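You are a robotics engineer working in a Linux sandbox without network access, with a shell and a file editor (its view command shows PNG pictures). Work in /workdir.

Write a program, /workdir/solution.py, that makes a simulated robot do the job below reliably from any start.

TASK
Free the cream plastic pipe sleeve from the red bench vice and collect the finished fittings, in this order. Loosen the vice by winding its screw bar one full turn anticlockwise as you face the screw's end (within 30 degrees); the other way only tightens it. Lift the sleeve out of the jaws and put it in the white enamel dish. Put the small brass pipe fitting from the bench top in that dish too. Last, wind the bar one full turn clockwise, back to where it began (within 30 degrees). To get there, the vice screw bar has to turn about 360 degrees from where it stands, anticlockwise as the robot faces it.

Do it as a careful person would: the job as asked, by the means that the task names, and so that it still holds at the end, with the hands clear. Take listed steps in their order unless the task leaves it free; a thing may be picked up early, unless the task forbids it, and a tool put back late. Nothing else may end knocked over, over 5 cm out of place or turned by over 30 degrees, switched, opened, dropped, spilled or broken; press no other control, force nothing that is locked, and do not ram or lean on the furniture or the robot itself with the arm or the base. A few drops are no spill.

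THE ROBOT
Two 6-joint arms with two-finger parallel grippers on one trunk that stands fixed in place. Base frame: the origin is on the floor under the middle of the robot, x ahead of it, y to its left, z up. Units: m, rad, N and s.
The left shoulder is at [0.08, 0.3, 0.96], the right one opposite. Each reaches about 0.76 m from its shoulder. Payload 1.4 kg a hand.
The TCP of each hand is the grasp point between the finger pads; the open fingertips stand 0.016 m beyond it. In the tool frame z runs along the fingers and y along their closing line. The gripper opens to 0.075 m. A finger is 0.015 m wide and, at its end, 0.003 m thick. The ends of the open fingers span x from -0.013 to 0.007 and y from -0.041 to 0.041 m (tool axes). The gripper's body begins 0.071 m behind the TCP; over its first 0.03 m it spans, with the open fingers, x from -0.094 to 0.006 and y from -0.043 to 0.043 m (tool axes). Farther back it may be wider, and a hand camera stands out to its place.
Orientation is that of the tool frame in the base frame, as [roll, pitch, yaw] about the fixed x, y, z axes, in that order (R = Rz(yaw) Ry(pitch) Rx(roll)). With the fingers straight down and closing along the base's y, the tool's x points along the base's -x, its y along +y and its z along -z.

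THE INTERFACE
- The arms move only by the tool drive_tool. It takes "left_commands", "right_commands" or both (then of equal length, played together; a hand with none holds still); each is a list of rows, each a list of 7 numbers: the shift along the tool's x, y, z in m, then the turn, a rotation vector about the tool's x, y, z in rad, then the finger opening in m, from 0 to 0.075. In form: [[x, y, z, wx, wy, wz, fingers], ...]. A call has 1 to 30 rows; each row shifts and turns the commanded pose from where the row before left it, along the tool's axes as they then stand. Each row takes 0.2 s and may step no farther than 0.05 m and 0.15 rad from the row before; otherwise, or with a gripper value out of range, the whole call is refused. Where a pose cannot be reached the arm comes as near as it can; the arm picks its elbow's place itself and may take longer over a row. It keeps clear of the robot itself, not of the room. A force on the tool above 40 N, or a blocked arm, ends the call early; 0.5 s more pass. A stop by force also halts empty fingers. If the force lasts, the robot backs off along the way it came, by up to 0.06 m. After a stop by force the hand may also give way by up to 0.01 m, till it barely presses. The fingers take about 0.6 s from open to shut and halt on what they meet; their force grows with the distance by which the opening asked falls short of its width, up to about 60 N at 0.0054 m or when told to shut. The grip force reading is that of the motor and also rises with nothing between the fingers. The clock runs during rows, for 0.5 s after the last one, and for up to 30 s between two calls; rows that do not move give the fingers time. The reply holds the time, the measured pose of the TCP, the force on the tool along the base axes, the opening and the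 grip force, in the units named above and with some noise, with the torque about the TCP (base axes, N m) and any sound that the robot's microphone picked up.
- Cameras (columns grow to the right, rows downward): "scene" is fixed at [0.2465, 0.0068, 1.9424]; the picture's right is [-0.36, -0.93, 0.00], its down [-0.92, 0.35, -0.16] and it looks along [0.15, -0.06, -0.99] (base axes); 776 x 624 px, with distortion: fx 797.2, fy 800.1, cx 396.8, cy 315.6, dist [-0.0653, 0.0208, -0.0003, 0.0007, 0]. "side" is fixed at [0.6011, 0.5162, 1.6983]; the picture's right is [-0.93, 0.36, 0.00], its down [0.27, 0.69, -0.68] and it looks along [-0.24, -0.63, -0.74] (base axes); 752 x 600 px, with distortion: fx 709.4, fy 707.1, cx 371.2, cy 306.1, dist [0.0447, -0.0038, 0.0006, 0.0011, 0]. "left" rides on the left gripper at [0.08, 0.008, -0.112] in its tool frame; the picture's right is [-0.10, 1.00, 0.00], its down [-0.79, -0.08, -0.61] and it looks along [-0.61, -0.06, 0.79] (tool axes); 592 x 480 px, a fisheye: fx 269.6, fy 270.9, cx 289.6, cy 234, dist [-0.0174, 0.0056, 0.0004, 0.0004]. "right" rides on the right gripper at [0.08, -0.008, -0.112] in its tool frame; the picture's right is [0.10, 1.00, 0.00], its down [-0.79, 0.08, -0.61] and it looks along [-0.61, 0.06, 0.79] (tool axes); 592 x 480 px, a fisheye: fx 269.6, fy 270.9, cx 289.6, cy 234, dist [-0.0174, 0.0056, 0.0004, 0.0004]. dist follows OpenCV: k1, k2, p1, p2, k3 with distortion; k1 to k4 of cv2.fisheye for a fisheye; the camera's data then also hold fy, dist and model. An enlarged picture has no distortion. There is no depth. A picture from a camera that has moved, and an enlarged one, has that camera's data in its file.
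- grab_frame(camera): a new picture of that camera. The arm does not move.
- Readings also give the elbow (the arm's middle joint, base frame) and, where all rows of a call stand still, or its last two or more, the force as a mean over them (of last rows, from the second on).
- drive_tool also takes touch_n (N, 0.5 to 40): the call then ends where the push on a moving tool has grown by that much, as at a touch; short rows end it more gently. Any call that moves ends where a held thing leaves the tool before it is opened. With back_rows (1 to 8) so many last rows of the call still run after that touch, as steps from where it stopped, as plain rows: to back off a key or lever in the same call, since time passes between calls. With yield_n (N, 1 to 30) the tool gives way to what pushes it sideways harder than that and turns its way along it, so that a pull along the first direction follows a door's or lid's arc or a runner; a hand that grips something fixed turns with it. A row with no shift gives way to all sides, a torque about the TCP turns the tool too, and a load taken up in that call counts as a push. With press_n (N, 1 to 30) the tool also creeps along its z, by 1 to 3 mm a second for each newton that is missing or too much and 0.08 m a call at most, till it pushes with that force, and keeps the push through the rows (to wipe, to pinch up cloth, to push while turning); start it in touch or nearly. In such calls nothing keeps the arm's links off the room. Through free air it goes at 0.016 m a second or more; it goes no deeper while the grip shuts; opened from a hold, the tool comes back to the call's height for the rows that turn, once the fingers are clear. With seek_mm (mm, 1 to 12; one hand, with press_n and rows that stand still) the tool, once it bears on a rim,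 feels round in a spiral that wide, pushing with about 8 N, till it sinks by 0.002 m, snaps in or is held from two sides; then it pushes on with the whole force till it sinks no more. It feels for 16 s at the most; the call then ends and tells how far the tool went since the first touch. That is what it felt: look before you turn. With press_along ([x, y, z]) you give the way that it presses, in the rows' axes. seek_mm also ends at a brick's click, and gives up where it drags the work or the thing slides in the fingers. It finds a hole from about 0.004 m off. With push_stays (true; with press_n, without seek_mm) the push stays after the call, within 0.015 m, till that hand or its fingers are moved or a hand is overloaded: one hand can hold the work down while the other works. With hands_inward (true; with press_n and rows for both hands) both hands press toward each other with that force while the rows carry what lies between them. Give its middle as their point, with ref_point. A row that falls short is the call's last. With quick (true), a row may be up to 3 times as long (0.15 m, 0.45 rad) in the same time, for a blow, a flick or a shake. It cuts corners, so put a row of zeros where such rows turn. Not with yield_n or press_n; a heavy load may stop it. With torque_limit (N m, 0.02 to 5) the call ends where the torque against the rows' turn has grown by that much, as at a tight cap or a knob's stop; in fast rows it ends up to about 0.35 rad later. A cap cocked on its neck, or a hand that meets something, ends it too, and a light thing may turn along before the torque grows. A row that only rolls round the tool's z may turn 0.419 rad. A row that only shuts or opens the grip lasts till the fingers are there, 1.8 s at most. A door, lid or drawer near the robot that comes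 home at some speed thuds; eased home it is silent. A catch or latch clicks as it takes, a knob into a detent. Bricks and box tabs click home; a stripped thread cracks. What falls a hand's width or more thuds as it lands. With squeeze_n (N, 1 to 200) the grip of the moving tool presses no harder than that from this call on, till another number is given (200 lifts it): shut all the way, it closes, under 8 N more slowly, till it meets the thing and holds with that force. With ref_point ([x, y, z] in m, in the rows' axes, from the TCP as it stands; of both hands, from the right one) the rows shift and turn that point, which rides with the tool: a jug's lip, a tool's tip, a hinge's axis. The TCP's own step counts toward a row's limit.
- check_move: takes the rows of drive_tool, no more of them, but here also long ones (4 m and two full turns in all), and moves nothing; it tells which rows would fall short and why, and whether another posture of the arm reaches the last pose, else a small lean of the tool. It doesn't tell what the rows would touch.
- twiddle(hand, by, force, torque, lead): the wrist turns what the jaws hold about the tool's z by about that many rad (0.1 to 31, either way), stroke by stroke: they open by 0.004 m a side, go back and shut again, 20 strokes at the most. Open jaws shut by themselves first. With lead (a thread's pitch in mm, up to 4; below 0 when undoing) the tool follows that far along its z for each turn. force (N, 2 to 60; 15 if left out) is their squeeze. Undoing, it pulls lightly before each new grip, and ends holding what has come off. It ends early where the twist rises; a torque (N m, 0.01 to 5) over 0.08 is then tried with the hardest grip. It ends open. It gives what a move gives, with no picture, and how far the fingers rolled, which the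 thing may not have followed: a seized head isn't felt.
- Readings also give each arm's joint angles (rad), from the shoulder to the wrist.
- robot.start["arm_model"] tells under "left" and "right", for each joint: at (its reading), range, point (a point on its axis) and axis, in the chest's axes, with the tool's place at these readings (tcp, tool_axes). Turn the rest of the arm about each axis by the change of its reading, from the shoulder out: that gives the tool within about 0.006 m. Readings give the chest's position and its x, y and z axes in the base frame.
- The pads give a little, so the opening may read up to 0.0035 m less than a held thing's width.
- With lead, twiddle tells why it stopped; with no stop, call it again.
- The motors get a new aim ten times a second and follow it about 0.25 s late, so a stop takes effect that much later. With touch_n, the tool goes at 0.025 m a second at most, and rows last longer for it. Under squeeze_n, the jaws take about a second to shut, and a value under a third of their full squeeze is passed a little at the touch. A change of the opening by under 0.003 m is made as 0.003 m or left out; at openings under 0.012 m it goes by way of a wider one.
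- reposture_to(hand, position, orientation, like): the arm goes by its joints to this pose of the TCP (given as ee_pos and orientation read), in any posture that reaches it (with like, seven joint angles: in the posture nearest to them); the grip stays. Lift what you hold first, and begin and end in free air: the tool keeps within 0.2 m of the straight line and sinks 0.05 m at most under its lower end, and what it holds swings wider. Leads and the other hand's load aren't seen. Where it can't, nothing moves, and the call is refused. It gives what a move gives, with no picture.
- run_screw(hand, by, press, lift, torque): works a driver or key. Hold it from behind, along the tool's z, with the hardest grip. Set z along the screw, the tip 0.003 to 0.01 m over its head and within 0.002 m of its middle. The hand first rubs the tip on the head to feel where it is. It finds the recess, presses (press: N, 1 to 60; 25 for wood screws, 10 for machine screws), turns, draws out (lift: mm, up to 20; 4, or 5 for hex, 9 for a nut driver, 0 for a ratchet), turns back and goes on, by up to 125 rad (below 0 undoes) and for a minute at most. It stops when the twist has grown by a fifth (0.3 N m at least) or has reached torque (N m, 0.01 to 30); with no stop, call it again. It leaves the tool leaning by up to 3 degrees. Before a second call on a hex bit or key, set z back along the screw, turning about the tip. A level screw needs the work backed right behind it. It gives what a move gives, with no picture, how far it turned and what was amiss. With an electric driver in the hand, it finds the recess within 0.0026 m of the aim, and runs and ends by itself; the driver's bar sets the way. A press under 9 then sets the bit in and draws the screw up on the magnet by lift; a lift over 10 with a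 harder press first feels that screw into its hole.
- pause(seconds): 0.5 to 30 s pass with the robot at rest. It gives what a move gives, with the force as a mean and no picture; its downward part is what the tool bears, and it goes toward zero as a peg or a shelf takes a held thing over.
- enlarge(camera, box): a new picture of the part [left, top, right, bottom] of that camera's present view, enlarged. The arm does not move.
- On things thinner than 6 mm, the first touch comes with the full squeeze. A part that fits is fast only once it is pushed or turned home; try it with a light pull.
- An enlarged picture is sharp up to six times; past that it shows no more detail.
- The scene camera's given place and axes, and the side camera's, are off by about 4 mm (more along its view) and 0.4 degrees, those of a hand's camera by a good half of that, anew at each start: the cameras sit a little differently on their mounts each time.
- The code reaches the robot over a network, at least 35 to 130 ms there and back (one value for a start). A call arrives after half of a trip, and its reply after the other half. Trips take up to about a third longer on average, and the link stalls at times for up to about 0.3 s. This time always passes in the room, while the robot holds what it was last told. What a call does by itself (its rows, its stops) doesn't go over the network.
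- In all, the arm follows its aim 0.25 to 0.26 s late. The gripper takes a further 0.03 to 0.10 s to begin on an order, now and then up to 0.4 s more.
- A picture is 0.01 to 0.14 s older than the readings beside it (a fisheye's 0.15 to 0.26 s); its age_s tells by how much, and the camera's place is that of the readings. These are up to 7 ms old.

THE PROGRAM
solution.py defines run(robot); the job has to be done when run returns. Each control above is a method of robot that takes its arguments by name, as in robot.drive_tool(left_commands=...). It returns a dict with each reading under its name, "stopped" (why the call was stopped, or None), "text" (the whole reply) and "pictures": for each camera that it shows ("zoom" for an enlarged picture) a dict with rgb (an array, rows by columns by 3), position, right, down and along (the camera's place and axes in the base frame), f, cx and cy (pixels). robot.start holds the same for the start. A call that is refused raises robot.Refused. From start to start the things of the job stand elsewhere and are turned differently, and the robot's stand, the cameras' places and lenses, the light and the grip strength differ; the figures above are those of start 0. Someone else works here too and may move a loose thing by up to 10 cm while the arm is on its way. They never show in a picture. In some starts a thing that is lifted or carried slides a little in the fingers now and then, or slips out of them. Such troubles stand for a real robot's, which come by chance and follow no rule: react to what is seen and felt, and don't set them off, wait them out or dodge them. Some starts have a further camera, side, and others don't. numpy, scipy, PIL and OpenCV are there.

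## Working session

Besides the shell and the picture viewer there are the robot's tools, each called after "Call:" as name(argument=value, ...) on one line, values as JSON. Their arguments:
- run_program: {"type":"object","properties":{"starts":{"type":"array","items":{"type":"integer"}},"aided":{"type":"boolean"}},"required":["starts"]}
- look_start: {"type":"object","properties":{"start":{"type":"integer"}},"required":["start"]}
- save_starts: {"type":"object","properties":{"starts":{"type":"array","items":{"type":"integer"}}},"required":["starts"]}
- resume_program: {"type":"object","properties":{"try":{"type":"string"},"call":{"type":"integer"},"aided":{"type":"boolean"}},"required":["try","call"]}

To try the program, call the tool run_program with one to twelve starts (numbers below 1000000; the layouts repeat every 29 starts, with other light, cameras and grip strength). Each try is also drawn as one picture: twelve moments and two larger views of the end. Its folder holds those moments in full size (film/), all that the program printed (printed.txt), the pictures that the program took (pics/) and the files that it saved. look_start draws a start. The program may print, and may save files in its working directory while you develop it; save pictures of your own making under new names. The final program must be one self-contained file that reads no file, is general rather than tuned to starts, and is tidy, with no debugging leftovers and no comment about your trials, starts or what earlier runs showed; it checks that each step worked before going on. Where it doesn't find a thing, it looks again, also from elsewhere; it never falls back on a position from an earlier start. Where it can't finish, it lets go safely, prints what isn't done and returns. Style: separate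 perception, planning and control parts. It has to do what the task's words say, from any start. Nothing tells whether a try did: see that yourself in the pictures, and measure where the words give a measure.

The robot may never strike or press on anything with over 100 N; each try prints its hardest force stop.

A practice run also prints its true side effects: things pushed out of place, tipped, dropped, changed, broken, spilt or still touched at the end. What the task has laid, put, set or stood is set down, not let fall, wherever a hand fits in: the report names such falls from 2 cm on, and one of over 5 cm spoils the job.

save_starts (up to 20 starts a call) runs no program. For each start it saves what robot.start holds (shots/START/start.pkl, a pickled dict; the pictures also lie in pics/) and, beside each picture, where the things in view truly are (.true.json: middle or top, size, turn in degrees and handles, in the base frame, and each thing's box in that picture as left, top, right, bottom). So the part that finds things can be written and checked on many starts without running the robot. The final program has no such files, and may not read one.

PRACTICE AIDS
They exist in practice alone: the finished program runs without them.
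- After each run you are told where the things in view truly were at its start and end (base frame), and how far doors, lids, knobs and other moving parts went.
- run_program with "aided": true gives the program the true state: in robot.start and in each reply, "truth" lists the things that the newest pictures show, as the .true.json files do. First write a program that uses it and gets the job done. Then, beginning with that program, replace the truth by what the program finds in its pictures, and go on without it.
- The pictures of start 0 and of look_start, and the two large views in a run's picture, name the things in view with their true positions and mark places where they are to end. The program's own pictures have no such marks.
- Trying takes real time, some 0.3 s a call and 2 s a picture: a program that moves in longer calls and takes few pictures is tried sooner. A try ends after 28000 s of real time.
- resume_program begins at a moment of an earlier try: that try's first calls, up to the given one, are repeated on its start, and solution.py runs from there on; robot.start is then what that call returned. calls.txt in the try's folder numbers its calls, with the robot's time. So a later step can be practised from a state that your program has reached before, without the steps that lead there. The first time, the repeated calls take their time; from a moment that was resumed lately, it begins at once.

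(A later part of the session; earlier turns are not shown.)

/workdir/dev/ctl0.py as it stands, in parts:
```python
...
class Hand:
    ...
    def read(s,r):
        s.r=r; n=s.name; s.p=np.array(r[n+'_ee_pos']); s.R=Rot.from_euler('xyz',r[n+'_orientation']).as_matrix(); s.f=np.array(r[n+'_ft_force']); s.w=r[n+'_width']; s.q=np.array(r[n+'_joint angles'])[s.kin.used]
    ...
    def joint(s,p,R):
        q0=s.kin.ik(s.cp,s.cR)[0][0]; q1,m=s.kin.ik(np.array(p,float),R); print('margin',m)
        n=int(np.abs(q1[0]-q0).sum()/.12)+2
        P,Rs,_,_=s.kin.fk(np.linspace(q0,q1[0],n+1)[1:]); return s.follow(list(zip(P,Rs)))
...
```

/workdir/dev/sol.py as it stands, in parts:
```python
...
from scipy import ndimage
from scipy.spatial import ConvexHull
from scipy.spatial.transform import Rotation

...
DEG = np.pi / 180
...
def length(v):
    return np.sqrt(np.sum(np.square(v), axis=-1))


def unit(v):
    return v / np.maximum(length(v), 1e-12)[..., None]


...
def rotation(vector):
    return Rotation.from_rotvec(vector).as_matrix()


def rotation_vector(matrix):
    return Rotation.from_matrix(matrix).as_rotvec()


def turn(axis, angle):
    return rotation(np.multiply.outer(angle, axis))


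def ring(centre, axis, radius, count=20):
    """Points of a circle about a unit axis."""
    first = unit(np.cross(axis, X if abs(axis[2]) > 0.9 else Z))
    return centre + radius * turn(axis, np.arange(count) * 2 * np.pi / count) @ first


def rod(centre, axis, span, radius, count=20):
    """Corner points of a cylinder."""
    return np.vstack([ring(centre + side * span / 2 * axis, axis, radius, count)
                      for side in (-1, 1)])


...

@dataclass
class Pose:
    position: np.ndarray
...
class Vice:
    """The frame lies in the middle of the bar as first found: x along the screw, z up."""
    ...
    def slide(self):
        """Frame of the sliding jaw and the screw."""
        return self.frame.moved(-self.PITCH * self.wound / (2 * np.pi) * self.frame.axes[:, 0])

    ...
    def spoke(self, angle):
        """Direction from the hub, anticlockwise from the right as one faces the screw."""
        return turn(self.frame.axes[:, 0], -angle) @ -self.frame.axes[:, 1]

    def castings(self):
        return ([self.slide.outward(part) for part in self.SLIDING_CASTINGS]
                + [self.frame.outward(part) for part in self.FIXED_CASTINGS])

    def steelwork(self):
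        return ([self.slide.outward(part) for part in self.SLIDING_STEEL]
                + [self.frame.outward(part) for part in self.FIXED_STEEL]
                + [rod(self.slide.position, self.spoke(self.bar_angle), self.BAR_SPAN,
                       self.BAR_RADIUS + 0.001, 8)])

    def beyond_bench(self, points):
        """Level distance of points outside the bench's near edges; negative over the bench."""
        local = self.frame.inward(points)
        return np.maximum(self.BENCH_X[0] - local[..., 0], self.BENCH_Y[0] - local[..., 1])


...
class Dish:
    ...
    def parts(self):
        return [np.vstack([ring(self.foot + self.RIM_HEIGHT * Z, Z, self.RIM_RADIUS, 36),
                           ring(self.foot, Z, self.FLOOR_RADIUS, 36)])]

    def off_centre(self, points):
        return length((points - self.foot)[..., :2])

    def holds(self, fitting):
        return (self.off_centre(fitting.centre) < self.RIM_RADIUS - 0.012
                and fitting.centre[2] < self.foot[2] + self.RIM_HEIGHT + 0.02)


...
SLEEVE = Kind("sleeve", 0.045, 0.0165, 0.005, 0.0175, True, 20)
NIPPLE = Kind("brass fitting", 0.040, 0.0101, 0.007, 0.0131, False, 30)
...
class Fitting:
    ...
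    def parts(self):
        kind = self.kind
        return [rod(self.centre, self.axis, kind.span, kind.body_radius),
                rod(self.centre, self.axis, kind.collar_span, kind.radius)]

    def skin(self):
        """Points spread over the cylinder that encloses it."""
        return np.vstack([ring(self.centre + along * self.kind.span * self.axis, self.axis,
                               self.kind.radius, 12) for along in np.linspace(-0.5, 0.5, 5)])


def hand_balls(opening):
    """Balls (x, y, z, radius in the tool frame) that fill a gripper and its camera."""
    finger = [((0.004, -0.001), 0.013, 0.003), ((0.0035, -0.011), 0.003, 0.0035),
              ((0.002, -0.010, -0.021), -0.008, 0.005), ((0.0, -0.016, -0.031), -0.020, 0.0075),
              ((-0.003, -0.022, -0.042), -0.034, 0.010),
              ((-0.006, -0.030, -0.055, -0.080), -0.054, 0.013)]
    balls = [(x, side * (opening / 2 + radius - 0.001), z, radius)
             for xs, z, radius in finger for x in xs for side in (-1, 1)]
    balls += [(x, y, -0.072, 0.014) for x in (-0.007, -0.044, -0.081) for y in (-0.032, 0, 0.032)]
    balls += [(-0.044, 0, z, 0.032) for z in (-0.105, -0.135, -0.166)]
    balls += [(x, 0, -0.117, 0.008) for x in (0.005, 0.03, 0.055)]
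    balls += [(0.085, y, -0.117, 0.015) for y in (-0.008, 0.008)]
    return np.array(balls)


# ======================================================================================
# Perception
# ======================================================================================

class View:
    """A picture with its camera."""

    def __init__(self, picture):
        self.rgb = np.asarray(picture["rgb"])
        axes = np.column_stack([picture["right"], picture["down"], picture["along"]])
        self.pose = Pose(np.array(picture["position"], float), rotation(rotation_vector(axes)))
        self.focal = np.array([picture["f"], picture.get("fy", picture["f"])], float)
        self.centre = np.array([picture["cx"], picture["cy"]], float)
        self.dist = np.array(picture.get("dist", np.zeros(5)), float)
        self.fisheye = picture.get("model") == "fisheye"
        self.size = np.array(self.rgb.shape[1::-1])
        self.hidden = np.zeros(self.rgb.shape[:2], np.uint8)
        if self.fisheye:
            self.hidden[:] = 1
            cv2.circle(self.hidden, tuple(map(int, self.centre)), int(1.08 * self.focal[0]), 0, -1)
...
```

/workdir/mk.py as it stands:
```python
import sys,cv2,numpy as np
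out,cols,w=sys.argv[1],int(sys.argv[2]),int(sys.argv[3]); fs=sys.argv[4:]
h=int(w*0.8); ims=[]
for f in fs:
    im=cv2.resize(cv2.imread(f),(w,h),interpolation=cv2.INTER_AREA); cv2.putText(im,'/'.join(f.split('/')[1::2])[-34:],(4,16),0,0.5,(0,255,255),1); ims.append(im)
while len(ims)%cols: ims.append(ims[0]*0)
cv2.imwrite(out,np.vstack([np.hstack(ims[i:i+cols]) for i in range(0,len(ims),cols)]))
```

View /workdir/v/a.png

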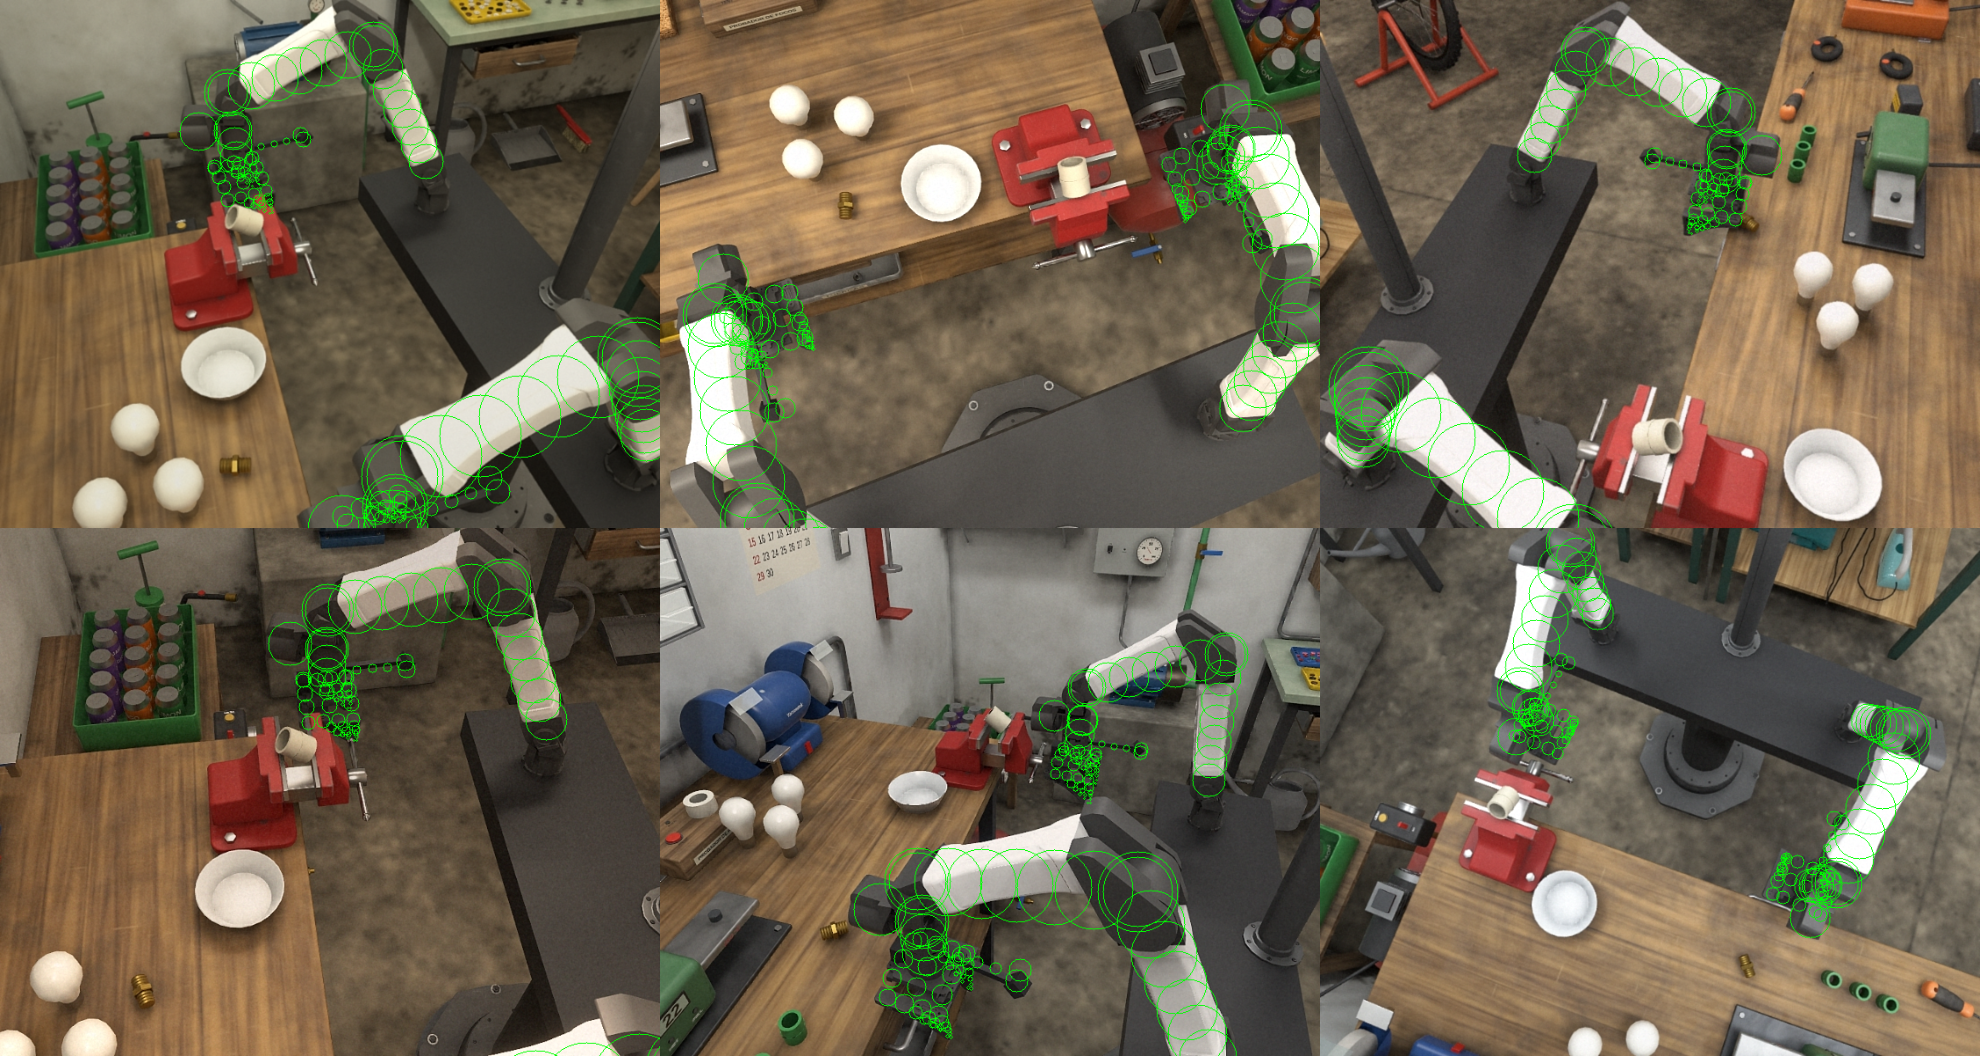

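```bash
cd /workdir/src && python3 - <<'E'
s=open('a_shapes.py').read()
s=s.replace("from scipy.spatial import ConvexHull\n","from scipy.spatial import ConvexHull, cKDTree\n")
a=s.index('@dataclass\nclass Pose:'); b=s.index('@dataclass\nclass Vice:')
s=s[:a]+'''def flattened(v, normal):
    """The direction of v within the plane that has this unit normal."""
    return unit(v - np.sum(v * normal, axis=-1, keepdims=True) * normal)


def balls_of(centres, radii):
    radii = np.broadcast_to(radii, centres.shape[:-1])
    return np.concatenate([centres, radii[..., None]], axis=-1)


@dataclass
class Pose:
    """One frame, or a row of frames along the first index."""
    position: np.ndarray
    axes: np.ndarray

    def __getitem__(self, index):
        return Pose(self.position[index], self.axes[index])

    def moved(self, shift):
        return Pose(self.position + shift, self.axes)

    def outward(self, points):
        """From this pose's frame to the map."""
        origin = self.position if self.position.ndim == 1 else self.position[:, None]
        return np.asarray(points) @ np.swapaxes(self.axes, -1, -2) + origin

    def inward(self, points):
        """From the map to this pose's frame."""
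        return (points - self.position) @ self.axes

    def motion_to(self, other):
        """The shift and the rotation vector, in the map's axes, that lead to another pose."""
        return np.append(other.position - self.position, rotation_vector(other.axes @ self.axes.T))

    def after(self, motion):
        return Pose(self.position + motion[..., :3], rotation(motion[..., 3:]) @ self.axes)


'''+s[b:]
s=s.replace('''    def holds(self, fitting):
''','''    def gaps(self, points):
        """Distance of points from the floor and the wall."""
        out = self.off_centre(points) - self.FLOOR_RADIUS
        up = points[..., 2] - self.foot[2] - self.FLOOR_HEIGHT
        flare, rise = self.RIM_RADIUS - self.FLOOR_RADIUS, self.RIM_HEIGHT - self.FLOOR_HEIGHT
        share = np.clip((out * flare + up * rise) / (flare ** 2 + rise ** 2), 0, 1)
        wall = np.hypot(out - share * flare, up - share * rise) - 0.002
        return np.where(out < 0, np.minimum(wall, up), wall)

    def holds(self, fitting):
''')
a=s.index('    def skin(self):')
s=s[:a]+'''    def skin(self):
        """Points on the rims of its ends and its collar."""
        kind = self.kind
        return np.vstack([rod(self.centre, self.axis, kind.span, kind.body_radius, 12),
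                          ring(self.centre, self.axis, kind.radius, 12)])


@dataclass
class Bench:
    """The map: the base frame as the overhead camera sees it."""
    vice: Vice
    dish: Dish = None
    fittings: dict = field(default_factory=dict)    # by kind
    bulbs: list = field(default_factory=list)       # middles of the globes of standing bulbs
    clutter: list = field(default_factory=list)     # points of the top that something else covers

    BULB_RADIUS, BULB_MIDDLE, CLUTTER_HEIGHT = 0.030, 0.077, 0.05


def gripper_balls(opening):
    """Balls (x, y, z, radius in the tool frame) that fill a gripper and its camera."""
    finger = [((0.004, -0.001), 0.013, 0.003), ((0.0035, -0.011), 0.003, 0.0035),
              ((0.002, -0.010, -0.021), -0.008, 0.005), ((0.0, -0.016, -0.031), -0.020, 0.0075),
              ((-0.003, -0.022, -0.042), -0.034, 0.010),
              ((-0.006, -0.030, -0.055, -0.080), -0.054, 0.013)]
    balls = [(x, side * (opening / 2 + radius - 0.001), z, radius)
             for xs, z, radius in finger for x in xs for side in (-1, 1)]
    balls += [(x, y, -0.072, 0.014) for x in (-0.007, -0.044, -0.081) for y in (-0.032, 0, 0.032)]
    balls += [(-0.044, 0, z, 0.032) for z in (-0.105, -0.135, -0.166)]
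    balls += [(x, 0, -0.117, 0.008) for x in (0.005, 0.03, 0.055)]
    balls += [(0.085, y, -0.117, 0.015) for y in (-0.008, 0.008)]
    return np.array(balls)


class Arm:
    """An arm on the map: a base turn, three pitch joints, a side swing and a roll.

    shift and twist tell how the tool on the map differs from the tool as the motors read it.
    """

    def __init__(self, start, side):
        model = start["arm_model"][side]
        chest = np.array(start["chest position"])
        used = length(np.array(model["axis"])) > 0.5
        self.axes = unit(np.array(model["axis"])[used])
        self.pivots = np.array(model["point"])[used] + chest
        self.first_joints = np.array(model["at"])[used]
        self.low, self.high = np.array(model["range"])[used].T
        self.first_tool = Pose(model["tcp"] + chest,
                               rotation(rotation_vector(np.transpose(model["tool_axes"]))))
        self.shift, self.twist = np.zeros(3), np.eye(3)

        tool, pivots, _ = self.chain(np.array([[0, 0, 0, 0, np.pi / 2, 0]]))
        self.base, self.shoulder, elbow, wrist, swing, roll = pivots[0]
        self.upper_arm, self.forearm = length(elbow - self.shoulder), length(wrist - elbow)
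        self.crook = np.arctan2(*(wrist - elbow)[::2])
        self.wrist_link = swing[2] - wrist[2]
        self.tool_offset = tool.position[0] - [roll[0], roll[1], swing[2]]

    def on_map(self, reading):
        return Pose(reading.position + self.shift, reading.axes @ self.twist)

    def as_read(self, pose):
        return Pose(pose.position - self.shift, pose.axes @ self.twist.T)

    def chain(self, joints):
        """For rows of joint angles: the tool, and a point and the axis of each joint."""
        turned, origin, pivots, axes = np.tile(np.eye(3), (len(joints), 1, 1)), 0, [], []
        for axis, pivot, change in zip(self.axes, self.pivots, (joints - self.first_joints).T):
            pivots.append(turned @ pivot + origin)
            axes.append(turned @ axis)
            turned = turned @ turn(axis, change)
            origin = pivots[-1] - turned @ pivot
        tool = Pose(turned @ self.first_tool.position + origin, turned @ self.first_tool.axes)
        return self.on_map(tool), np.stack(pivots, axis=1) + self.shift, np.stack(axes, axis=1)

    def solve(self, poses):
        """Joint angles for tool poses, and the room left to the joints' stops or full stretch."""
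        tool = self.as_read(poses)
        wrist = tool.position - tool.axes @ self.tool_offset - self.base
        heading = np.arctan2(wrist[..., 1], wrist[..., 0])
        axes = turn(Z, -heading) @ tool.axes
        pitch = np.pi / 2 - np.arctan2(axes[..., 2, 2], axes[..., 0, 2])
        swing = -np.arcsin(np.clip(axes[..., 1, 2], -1, 1))
        rolled = turn(X, -swing) @ turn(Y, -pitch) @ axes
        ahead, _, above = self.shoulder - self.base
        out = length(wrist[..., :2]) - ahead - self.wrist_link * np.sin(pitch)
        up = wrist[..., 2] - above - self.wrist_link * np.cos(pitch)
        span, upper, fore = np.hypot(out, up), self.upper_arm, self.forearm
        bend = np.arccos(np.clip((span ** 2 - upper ** 2 - fore ** 2) / (2 * upper * fore), -1, 1))
        lean = np.arctan2(out, up) - np.arctan2(fore * np.sin(bend), upper + fore * np.cos(bend))
        elbow = bend - self.crook
        joints = np.stack([heading, lean, elbow, pitch - lean - elbow, np.pi / 2 + swing,
                           np.arctan2(rolled[..., 1, 0], rolled[..., 0, 0])], axis=-1)
        return joints, np.minimum(self.room(joints), 20 * (upper + fore - span))

    def room(self, joints):
        return np.minimum(joints - self.low, self.high - joints).min(axis=-1)

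    def balls(self, joints, tool_balls):
        """For rows of joint angles: balls that fill the links and what rides on the tool."""
        tool, pivots, axes = self.chain(joints)
        shoulder, elbow, wrist = (pivots[:, i] for i in (1, 2, 3))
        knuckle = elbow + self.crook * np.cross(axes[:, 2], wrist - elbow)
        motor = tool.position - tool.axes @ self.tool_offset - 0.06 * axes[:, 4]
        links = np.hstack([np.linspace(shoulder, elbow, 7, axis=1),
                           np.linspace(knuckle, wrist, 7, axis=1), motor[:, None]])
        return np.hstack([balls_of(links, 0.042),
                          balls_of(tool.outward(tool_balls[:, :3]), tool_balls[:, 3])])
'''
open('a_shapes.py','w').write(s)
E
cat > d_plan.py <<'E'


# ======================================================================================
# Planning
# ======================================================================================

HOPELESS = 25       # a plan that costs more than this is not tried
STAND_OFF = 0.06    # length of the straight way to and from a grasp or a set-down


def shortfall(value, wanted):
    """0 where the value is as wanted or more, 1 where it is zero, and more below that."""
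    return np.maximum(1 - value / wanted, 0) ** 2


def strain(room):
    return 20 * shortfall(room, 0.08) + shortfall(room, 0.4)


def minimise(cost, low, high, crowd=200):
    """Random search that breeds from its best: the best parameters and their cost."""
    random = np.random.default_rng(0)
    low, high = np.array(low, float), np.array(high, float)
    pool = np.vstack([(low + high) / 2, random.uniform(low, high, (5 * crowd, len(low)))])
    costs = cost(pool)
    for spread in np.geomspace(0.2, 0.01, 14):
        best = np.argsort(costs)[:crowd // 8]
        steps = random.normal(size=(crowd, len(low))) * random.random((crowd, len(low))) ** 2
        fresh = np.clip(pool[random.choice(best, crowd)] + 2 * spread * (high - low) * steps,
                        low, high)
        pool, costs = np.vstack([pool[best], fresh]), np.append(costs[best], cost(fresh))
    return pool[costs.argmin()], costs.min()


def attitude(heading, tilt, roll=0.0):
    """Tool axes with the fingers raised by tilt from straight down, toward this heading."""
    return turn(Z, heading) @ turn(Y, np.pi - tilt) @ turn(Z, roll)


def tool_balls(opening, load=None):
    """The gripper, padded the more the farther from the TCP, and a load in the tool frame."""
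    balls = gripper_balls(opening)
    balls[:, 3] += 0.06 * length(balls[:, [0, 2]])
    return balls if load is None else np.vstack([balls, balls_of(load.skin(), 0)])


class Obstacles:
    """Everything that one arm has to keep clear of, save the kind of fitting that it is after."""
    SHELF_FRONT, SHELF_TOP, MAST_RADIUS = 0.19, 0.885, 0.07     # the robot's own trunk

    def __init__(self, bench, other_arm, after=None):
        self.bench = bench
        self.other_arm = other_arm[other_arm[:, 3] > 0.012]
        self.vice = self.solid(bench.vice.castings() + bench.vice.steelwork())
        self.loose, self.dished = [], []
        for fitting in bench.fittings.values():
            if fitting.kind is not after:
                dished = bench.dish is not None and bench.dish.holds(fitting)
                (self.dished if dished else self.loose).append(self.solid(fitting.parts()))
        self.clutter = cKDTree(np.reshape(bench.clutter, (-1, 3))[:, :2])

    @staticmethod
    def solid(parts):
        """A function that gives the distance of points from these convex parts."""
        planes = [np.unique(ConvexHull(part).equations.round(5), axis=0) for part in parts]
        low, high = np.vstack(parts).min(axis=0), np.vstack(parts).max(axis=0)

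        def gaps(points):
            gap = length(points - np.clip(points, low, high))
            near = gap < 0.08
            close = points[near].T
            gap[near] = np.min([(p[:, :3] @ close + p[:, 3:]).max(axis=0) for p in planes], axis=0)
            return gap

        return gaps

    def crowding(self, balls):
        """For each row of balls, a cost that is about 10 where they touch something."""
        bench, points = self.bench, balls[..., :3]
        height = points[..., 2] - bench.vice.bench_level

        def least(gaps):
            return (gaps - balls[..., 3]).min(axis=-1)

        cost = 10 * shortfall(least(np.maximum(bench.vice.beyond_bench(points), height)), 0.003)
        shelf = np.maximum(points[..., 0] - self.SHELF_FRONT, points[..., 2] - self.SHELF_TOP)
        solids = [shelf, length(points[..., :2]) - self.MAST_RADIUS, self.vice(points),
                  cKDTree(self.other_arm[:, :3]).query(points, distance_upper_bound=0.15)[0] - 0.07]
        solids += [gaps(points) for gaps in self.loose]
        if bench.dish is not None:
            solids.append(bench.dish.gaps(points))
        for gap in map(least, solids):
            cost += 8 * shortfall(gap, 0.004) + 2 * shortfall(gap, 0.015)
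        for gaps in self.dished:
            cost += 3 * shortfall(least(gaps(points)), 0.008)
        for globe in bench.bulbs:
            gap = least(length(np.maximum(points - globe, [-np.inf, -np.inf, 0])))
            gap -= Bench.BULB_RADIUS
            cost += 20 * shortfall(gap, 0.012) + 4 * shortfall(gap, 0.04)
        across = self.clutter.query(points[..., :2], distance_upper_bound=0.08)[0]
        gap = least(np.maximum(across, height - Bench.CLUTTER_HEIGHT))
        return cost + 5 * shortfall(np.maximum(gap, -0.01), 0.025)


@dataclass
class Crank:
    """The hand holds one end of the bar, pointing a fixed way, and takes it over the top."""
    vice: Vice
    pointing: np.ndarray

    RADIUS, DEPTH, BACK, OPENING, SQUEEZE = 0.048, 0.003, 0.042, 0.042, 14
    DIP = 12 * DEG      # how far below level a stroke may begin and end

    def poses(self, angles, back=0.0):
        spokes = self.vice.spoke(angles)
        x = flattened(-spokes, self.pointing)
        z = np.broadcast_to(self.pointing, x.shape)
        return Pose(self.vice.slide.position + self.RADIUS * spokes + (self.DEPTH - back) * z,
                    np.stack([x, np.cross(z, x), z], axis=-1))

    def next_stroke(self, goal):
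        """The angles between which to take an end of the bar, for winding toward the goal."""
        remaining = goal - self.vice.wound
        earliest = -np.sign(remaining) * self.DIP
        begin = (self.vice.bar_angle - earliest) % np.pi + earliest
        return begin, np.clip(begin + np.clip(remaining, -np.pi, np.pi),
                              -self.DIP, np.pi + self.DIP)

    def stroke(self, begin, end):
        """The hand's way, which follows the screw in or out."""
        angles = np.linspace(begin, end, 200)
        travel = -Vice.PITCH * (angles - begin) / (2 * np.pi)
        return self.poses(angles).moved(np.outer(travel, self.vice.frame.axes[:, 0]))

    def angle_of(self, point):
        _, left, up = self.vice.frame.inward(point)
        return np.pi / 2 + np.arctan2(left, up)


def plan_crank(arm, obstacles, vice):
    """Point the fingers as nearly along the screw as the arm's joints allow."""
    angles = np.linspace(-Crank.DIP / 2, np.pi + Crank.DIP / 2, 13)
    plans = []
    for down in np.arange(0, 46, 3) * DEG:
        for aside in np.arange(-36, 37, 6) * DEG:
            crank = Crank(vice, vice.frame.axes @ turn(Z, aside) @ turn(Y, down) @ X)
            room = min(arm.solve(crank.poses(angles, back))[1].min() for back in (0, Crank.BACK))
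            plans.append((strain(room) + (np.hypot(down, 1.5 * aside) / (20 * DEG)) ** 2, crank))
    cost, crank = min(plans, key=lambda plan: plan[0])
    joints, _ = arm.solve(crank.poses(angles, Crank.BACK))
    return cost + obstacles.crowding(arm.balls(joints, tool_balls(Crank.OPENING))).max(), crank


@dataclass
class Visit:
    """A pose of the hand, and the direction in which it leaves that pose."""
    pose: Pose
    away: np.ndarray

    def back(self, distance):
        return self.pose.moved(distance * self.away)

    def cost(self, arm, obstacles, balls):
        costs = []
        for share in (0, 0.2, 0.5, 1):
            joints, room = arm.solve(self.back(share * STAND_OFF))
            padded = arm.balls(joints, balls) + [0, 0, 0, 0.012 * share]
            costs.append(strain(room) + obstacles.crowding(padded))
        return np.max(costs, axis=0) + 0.2 * np.mean(costs, axis=0)


@dataclass
class Grasp:
    visit: Visit
    width: float
    opening: float
    load: Fitting       # in the tool frame


def plan_grasp(arm, obstacles, fitting, by_ends):
    """Take the fitting across its body, or by its ends."""
    kind = fitting.kind
    width = kind.span if by_ends else 2 * kind.radius
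    opening = width + 0.026
    bearing = np.arctan2(*(fitting.centre - arm.base)[1::-1])

    def visits(choices):
        heading, tilt, roll, depth, slant = choices.T
        axes = attitude(bearing + heading, tilt, roll)
        x, y, z = np.moveaxis(axes, -1, 0)
        away = flattened(Z - slant[:, None] * z, y)
        return Visit(Pose(fitting.centre + 0.001 * x - depth[:, None] * z, axes), away)

    def cost(choices):
        visit = visits(choices)
        closing = visit.pose.axes[..., 1]
        along = np.clip(np.abs(closing @ fitting.axis), 0, 1)
        skew = np.arccos(along) if by_ends else np.arcsin(along)
        return (visit.cost(arm, obstacles, tool_balls(opening)) + 1.5 * by_ends
                + (skew / (8 * DEG)) ** 2 + (closing[:, 2] / 0.25) ** 2
                + ((choices[:, 3] + 0.002) / 0.008) ** 2)

    choice, best = minimise(cost, [-1.6, 0, -2.4, -0.006, 0.2], [1.6, 1.5, 2.4, 0.008, 1.5])
    visit = visits(choice[None])
    pose = visit.pose[0]
    axis = Y if by_ends else flattened(fitting.axis @ pose.axes, Y)
    load = Fitting(kind, pose.inward(fitting.centre), axis)
    return best, Grasp(Visit(pose, visit.away[0]), width, opening, load)


def plan_set_down(arm, obstacles, grasp, floor, reach, dislike):
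    """Set the load down within reach of this point of a floor; dislike rates the places."""
    load = grasp.load
    balls = tool_balls(grasp.width + 0.012, load)
    bearing = np.arctan2(*(floor - arm.base)[1::-1])

    def visits(choices):
        heading, tilt, roll, slant = choices[:, :4].T
        axes = attitude(bearing + heading, tilt, roll)
        height = ((load.centre - load.skin()) @ axes[:, 2].T).max(axis=0)
        centres = floor + np.column_stack([choices[:, 4:], height + 0.004])
        away = unit(Z - slant[:, None] * axes[..., 2])
        return Visit(Pose(centres - axes @ load.centre, axes), away), centres, height

    def cost(choices):
        visit, centres, height = visits(choices)
        topple = (height - load.kind.radius) / 0.01
        return visit.cost(arm, obstacles, balls) + dislike(centres) + topple

    choice, best = minimise(cost, [-1.2, 0, -2.2, 0, -reach, -reach],
                            [1.2, 1.5, 2.2, 1, reach, reach])
    visit, centres, _ = visits(choice[None])
    pose = visit.pose[0]
    return best, Visit(pose, visit.away[0]), Fitting(load.kind, centres[0], pose.axes @ load.axis)


def plan_into_dish(arm, obstacles, grasp):
    """The first fitting goes a little beyond the middle, to leave room for the second."""
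    dish = obstacles.bench.dish
    floor = dish.foot + Dish.FLOOR_HEIGHT * Z
    favourite = floor if obstacles.dished else floor + 0.016 * flattened(floor - arm.base, Z)
    return plan_set_down(arm, obstacles, grasp, floor, 0.03,
                         lambda centres: (length((centres - favourite)[:, :2]) / 0.025) ** 2)


def plan_relay(arm, obstacles, grasp, next_arm):
    """Set the load down on the bench top where the other arm can take it on."""
    bench = obstacles.bench

    def dislike(centres):
        return ((length((centres - next_arm.base)[:, :2]) / 0.5) ** 6
                + 10 * shortfall(-bench.vice.beyond_bench(centres), 0.06)
                + 50 * shortfall(bench.dish.off_centre(centres), 0.13))

    return plan_set_down(arm, obstacles, grasp, bench.vice.frame.outward([0.2, 0.3, Vice.FOOT]),
                         0.25, dislike)


def plan_route(arm, obstacles, start, goal, opening, load=None):
    """A curve in the joints that keeps clear of things; a load stays low and over the bench."""
    ends = np.array([arm.solve(pose)[0] for pose in (start, goal)])
    balls, vice = tool_balls(opening, load), obstacles.bench.vice

    def curves(bulges, count):
        t = (1 - np.cos(np.linspace(0, np.pi, count)))[:, None] / 2
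        early, late = (np.pad(half, [(0, 0), (0, 2)])[:, None] for half in np.hsplit(bulges, 2))
        return (1 - t) * ends[0] + t * ends[1] + 4 * t * (1 - t) * ((1 - t) * early + t * late)

    def cost(bulges):
        joints = curves(bulges, 20)
        shape, rows = joints.shape[:2], joints.reshape(-1, 6)
        tool = arm.chain(rows)[0].position
        from_ends = np.minimum(length(tool - start.position), length(tool - goal.position))
        padded = arm.balls(rows, balls)
        padded[..., 3] += np.minimum(0.4 * from_ends, 0.02)[:, None]
        room = np.minimum(arm.room(rows), rows[:, 2] + arm.crook - 0.15)
        trouble = obstacles.crowding(padded) + 20 * shortfall(room, 0.05)
        if load is not None:
            trouble += (10 * np.maximum(tool[:, 2] - vice.bench_level, 0)
                        + 40 * np.maximum(vice.beyond_bench(tool) + 0.05, 0))
        return (trouble.reshape(shape).mean(axis=1)
                + 0.3 * length(np.diff(joints, axis=1)).sum(axis=1)
                + 2 * length(np.diff(tool.reshape(*shape, 3), axis=1)).sum(axis=1))

    bounds = np.tile([0.6, 0.9, 0.9, 0.9], 2)
    bulge, _ = minimise(cost, -bounds, bounds, crowd=32)
    return arm.chain(np.clip(curves(bulge[None], 400)[0], arm.low, arm.high))[0]


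def plan_rest(arm, vice, eye):
    """A pose high by the shoulder in which the arm hides little of the bench from this eye."""
    headings = np.arange(-40, 41, 10) * DEG
    poses = Pose(arm.base + turn(Z, headings) @ [0.2, 0, 0.18], attitude(headings, 1.0))
    points = arm.balls(arm.solve(poses)[0], gripper_balls(0.05))[..., :3]
    shadows = eye + (points - eye) * (vice.bench_level - eye[2]) / (points[..., 2:] - eye[2])
    cover = shortfall(vice.beyond_bench(shadows).min(axis=1), 0.04)
    return poses[np.argmin(cover + np.abs(headings))]
E
cd ../dev && cat ../src/a_shapes.py ../src/b_see.py ../src/d_plan.py > sol.py && cat > t2.py <<'E'
from sol import *; from data import *
import time,sys
np.set_printoptions(precision=3,suppress=True,linewidth=170)
def bench_of(T):
    b,y,_=vice(T); V=Vice(Pose(b,turn(Z,y)),0,2*np.pi); B=Bench(V,Dish(np.array([*T['enamel dish']['centre'][:2],V.bench_level])))
    B.fittings={SLEEVE:Fitting(SLEEVE,V.frame.outward([.089,0,.087]),V.frame.axes@turn(Y,47*DEG)@Z),NIPPLE:Fitting(NIPPLE,np.array([*T['brass nipple']['centre'][:2],V.bench_level+.013]),turn(Z,T['brass nipple']['yaw']*DEG)@X)}
    B.bulbs=[np.array([*t['centre'][:2],V.bench_level+.077]) for t in T['all'] if 'light bulb' in t['name']]
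    B.clutter=[t['centre'] for t in T['all'] if 'coupling' in t['name']]
    return B
def tl(p): return '%2d/%2d'%(np.degrees(np.arccos(-p.axes[2,2])),abs(np.degrees(np.arcsin(p.axes[2,1]))))
def one(s):
    st,T=load(s); B=bench_of(T); A={h:Arm(st,h) for h in ('left','right')}; eye=np.array(st['pictures']['scene']['position']); t0=time.time()
    rest={h:A[h].balls(A[h].solve(plan_rest(A[h],B.vice,eye))[0][None],gripper_balls(.05))[0] for h in A}; oth={'left':'right','right':'left'}
    o='%2d '%s
    for h in A:
        c,k=plan_crank(A[h],Obstacles(B,rest[oth[h]]),B.vice); o+='%s %4.1f(%2d) '%(h[0],min(c,99),np.degrees(np.arccos(min(1,k.pointing@B.vice.frame.axes[:,0]))))
    for kind in (SLEEVE,NIPPLE):
        P=[]
        for h in A:
            O=Obstacles(B,rest[oth[h]],kind)
            for e in ([False] if kind.hollow else [False,True]):
                c,g=plan_grasp(A[h],O,B.fittings[kind],e)
                if c<200:
                    c2,v,f=plan_into_dish(A[h],O,g); P.append((c+c2,h,e,c,g,c2,v,f))
        if not P: o+='| none'; continue
        _,h,e,c,g,c2,v,f=min(P,key=lambda x:x[0]); B.fittings[kind]=f
        o+='| %s%s %5.1f %s d%2d  %5.1f %s off %2d '%(h[0],'E' if e else ' ',c,tl(g.visit.pose),g.load.centre[2]*1000,min(c2,999),tl(v.pose),B.dish.off_centre(f.centre)*1000)
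    return o+' %.0fs'%(time.time()-t0)
if __name__=='__main__':
    from multiprocessing import Pool
    for o in Pool(2).imap(one,[int(x) for x in sys.argv[1:]]): print(o)
E
export OMP_NUM_THREADS=1 OPENBLAS_NUM_THREADS=1; time python3 t2.py 0 1 8 25 2 3 22 24 35 36 46 48 56 65 80 82 90 93
```

```text
 0 l 99.0( 0) r  2.2(24) | l    0.0 78/ 0 d-2    0.0 40/11 off 13 | l    0.0 85/ 0 d 0   -0.1 77/14 off  0  8s
 1 l 99.0( 3) r  2.4(27) | l    0.0 81/ 0 d-2   -0.0 41/11 off 15 | l    0.0 85/ 0 d-1   -0.1 77/14 off  0  7s
 8 l 99.0(30) r  0.1( 5) | l    0.0 64/ 0 d-1   31.3 54/26 off 37 | l    0.0 62/ 0 d-1   36.8 38/ 1 off 29  7s
25 l 99.0( 3) r  2.1(23) | l    0.0 78/ 0 d-1    1.0 53/21 off  9 | l    2.6  6/ 4 d 7    0.8 65/51 off 10  6s
 2 l  1.2(11) r  0.3( 8) | l    1.9 85/13 d 0    0.3 58/30 off 13 | l    0.1 85/ 0 d 0   -0.1 77/14 off  0  5s
 3 l 99.0(17) r  2.1(23) | r    0.3 40/ 0 d 0    2.2 56/29 off 17 | lE   3.3 24/ 0 d 7    7.7 67/48 off 40  8s
22 l 99.0(36) r  1.9(21) | r    0.3 41/ 0 d 0    2.1 51/28 off 15 | r    0.2 85/ 0 d 0    4.0 43/ 5 off 27  7s
24 l 13.0( 5) r  1.3(14) | l    0.1 85/ 3 d-1    0.5 73/41 off 16 | lE   2.9 85/ 0 d-1   -0.1 75/ 8 off  0  5s
35 l 99.0(36) r  0.2( 8) | r    0.4 45/ 0 d 0    2.0 74/ 0 off 17 | lE   7.2 50/ 0 d 7    0.4 67/ 8 off 16  5s
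36 l 99.0(18) r  2.1(24) | l    0.2 85/ 4 d-1    0.0 49/14 off 15 | l   72.9 53/12 d 7   -0.1 55/14 off  0  5s
46 l 19.8(36) r  1.1(15) | r    0.3 41/ 0 d 0    2.0 46/26 off 15 | l    3.0 37/ 0 d 7    0.5 55/54 off  2  5s
48 l  5.5(30) r  0.5(12) | r    0.3 40/ 0 d 0    2.0 72/ 3 off 16 | l   93.1 54/16 d 8    0.2 55/24 off  9  5s
56 l  2.3(18) r  0.4( 9) | r    0.4 41/ 0 d 0    2.0 73/ 2 off 15 | lE   1.5 85/ 0 d-2    1.1 80/ 7 off 24  5s
65 l 99.0(35) r  0.0( 2) | r    2.1 78/ 0 d 3   17.5 76/ 4 off 16 | lE  10.0 50/ 0 d 7   10.9 57/57 off 41  5s
80 l 99.0(17) r  2.2(24) | r    0.3 41/ 0 d 0    2.1 58/25 off 15 | l    0.2 84/ 0 d-1    1.8 51/27 off 19  8s
82 l 99.0(30) r  0.1( 6) | l    0.6 85/ 7 d 0    2.3 46/14 off 22 | l    0.0 41/ 0 d-2    1.2 51/ 5 off 23  6s
90 l 99.0( 3) r  2.0(23) | r    0.3 40/ 0 d 0    2.2 59/28 off 21 | l    0.0 85/ 0 d-1   12.0 47/45 off 32  6s
93 l  7.5(36) r  0.2( 8) | r    0.6 54/ 0 d 1    2.9 71/ 0 off  2 | lE   3.0 72/ 0 d 7    3.8 85/ 0 off 25  5s
real	0m54.486s
user	1m46.056s
sys	0m0.674s
```

```bash
cd /workdir/dev && cat > q.py <<'E'
from t2 import *
for s in ALL:
    st,T=load(s); B=bench_of(T); n=B.fittings[NIPPLE]; D=[n.centre[:2]-[.06,y] for y in (.3,-.3)]; d=min(D,key=length); dd=[length(B.dish.foot[:2]-[.06,y]) for y in (.3,-.3)]
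    nb=min([B.dish.off_centre(b) for b in B.bulbs]+[9])
    if length(d)>.63 or min(dd)>.69 or nb<.115: print(s,'nip %.3f skew %d'%(length(d),np.degrees(np.arccos(abs(unit(d)@n.axis[:2])))),'dish',np.array(dd),'bulb-dish %.3f'%nb,'z %.3f'%B.vice.bench_level)
E
python3 q.py; cd ..; python3 mk.py v/a.png 3 640 shots/{8,65,90}/pics/000_scene.png shots/{8,65,90}/pics/000_side.png
```

```text
7 nip 0.658 skew 56 dish [0.578 0.614] bulb-dish 0.253 z 0.893
19 nip 0.642 skew 18 dish [0.629 0.602] bulb-dish 0.306 z 0.908
20 nip 0.642 skew 53 dish [0.655 0.681] bulb-dish 0.212 z 0.907
24 nip 0.635 skew 69 dish [0.716 0.661] bulb-dish 9.000 z 0.902
28 nip 0.642 skew 80 dish [0.69 0.65] bulb-dish 0.229 z 0.902
35 nip 0.640 skew 63 dish [0.734 0.667] bulb-dish 0.289 z 0.905
36 nip 0.689 skew 48 dish [0.633 0.568] bulb-dish 0.275 z 0.897
48 nip 0.699 skew 21 dish [0.699 0.633] bulb-dish 9.000 z 0.891
49 nip 0.642 skew 53 dish [0.655 0.681] bulb-dish 0.212 z 0.908
51 nip 0.333 skew 22 dish [0.531 0.915] bulb-dish 0.113 z 0.903
64 nip 0.640 skew 63 dish [0.734 0.667] bulb-dish 0.289 z 0.893
77 nip 0.642 skew 18 dish [0.629 0.602] bulb-dish 0.306 z 0.903
78 nip 0.642 skew 53 dish [0.655 0.681] bulb-dish 0.212 z 0.905
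80 nip 0.472 skew 10 dish [0.695 0.671] bulb-dish 0.113 z 0.890
93 nip 0.678 skew 68 dish [0.749 0.729] bulb-dish 9.000 z 0.904
```

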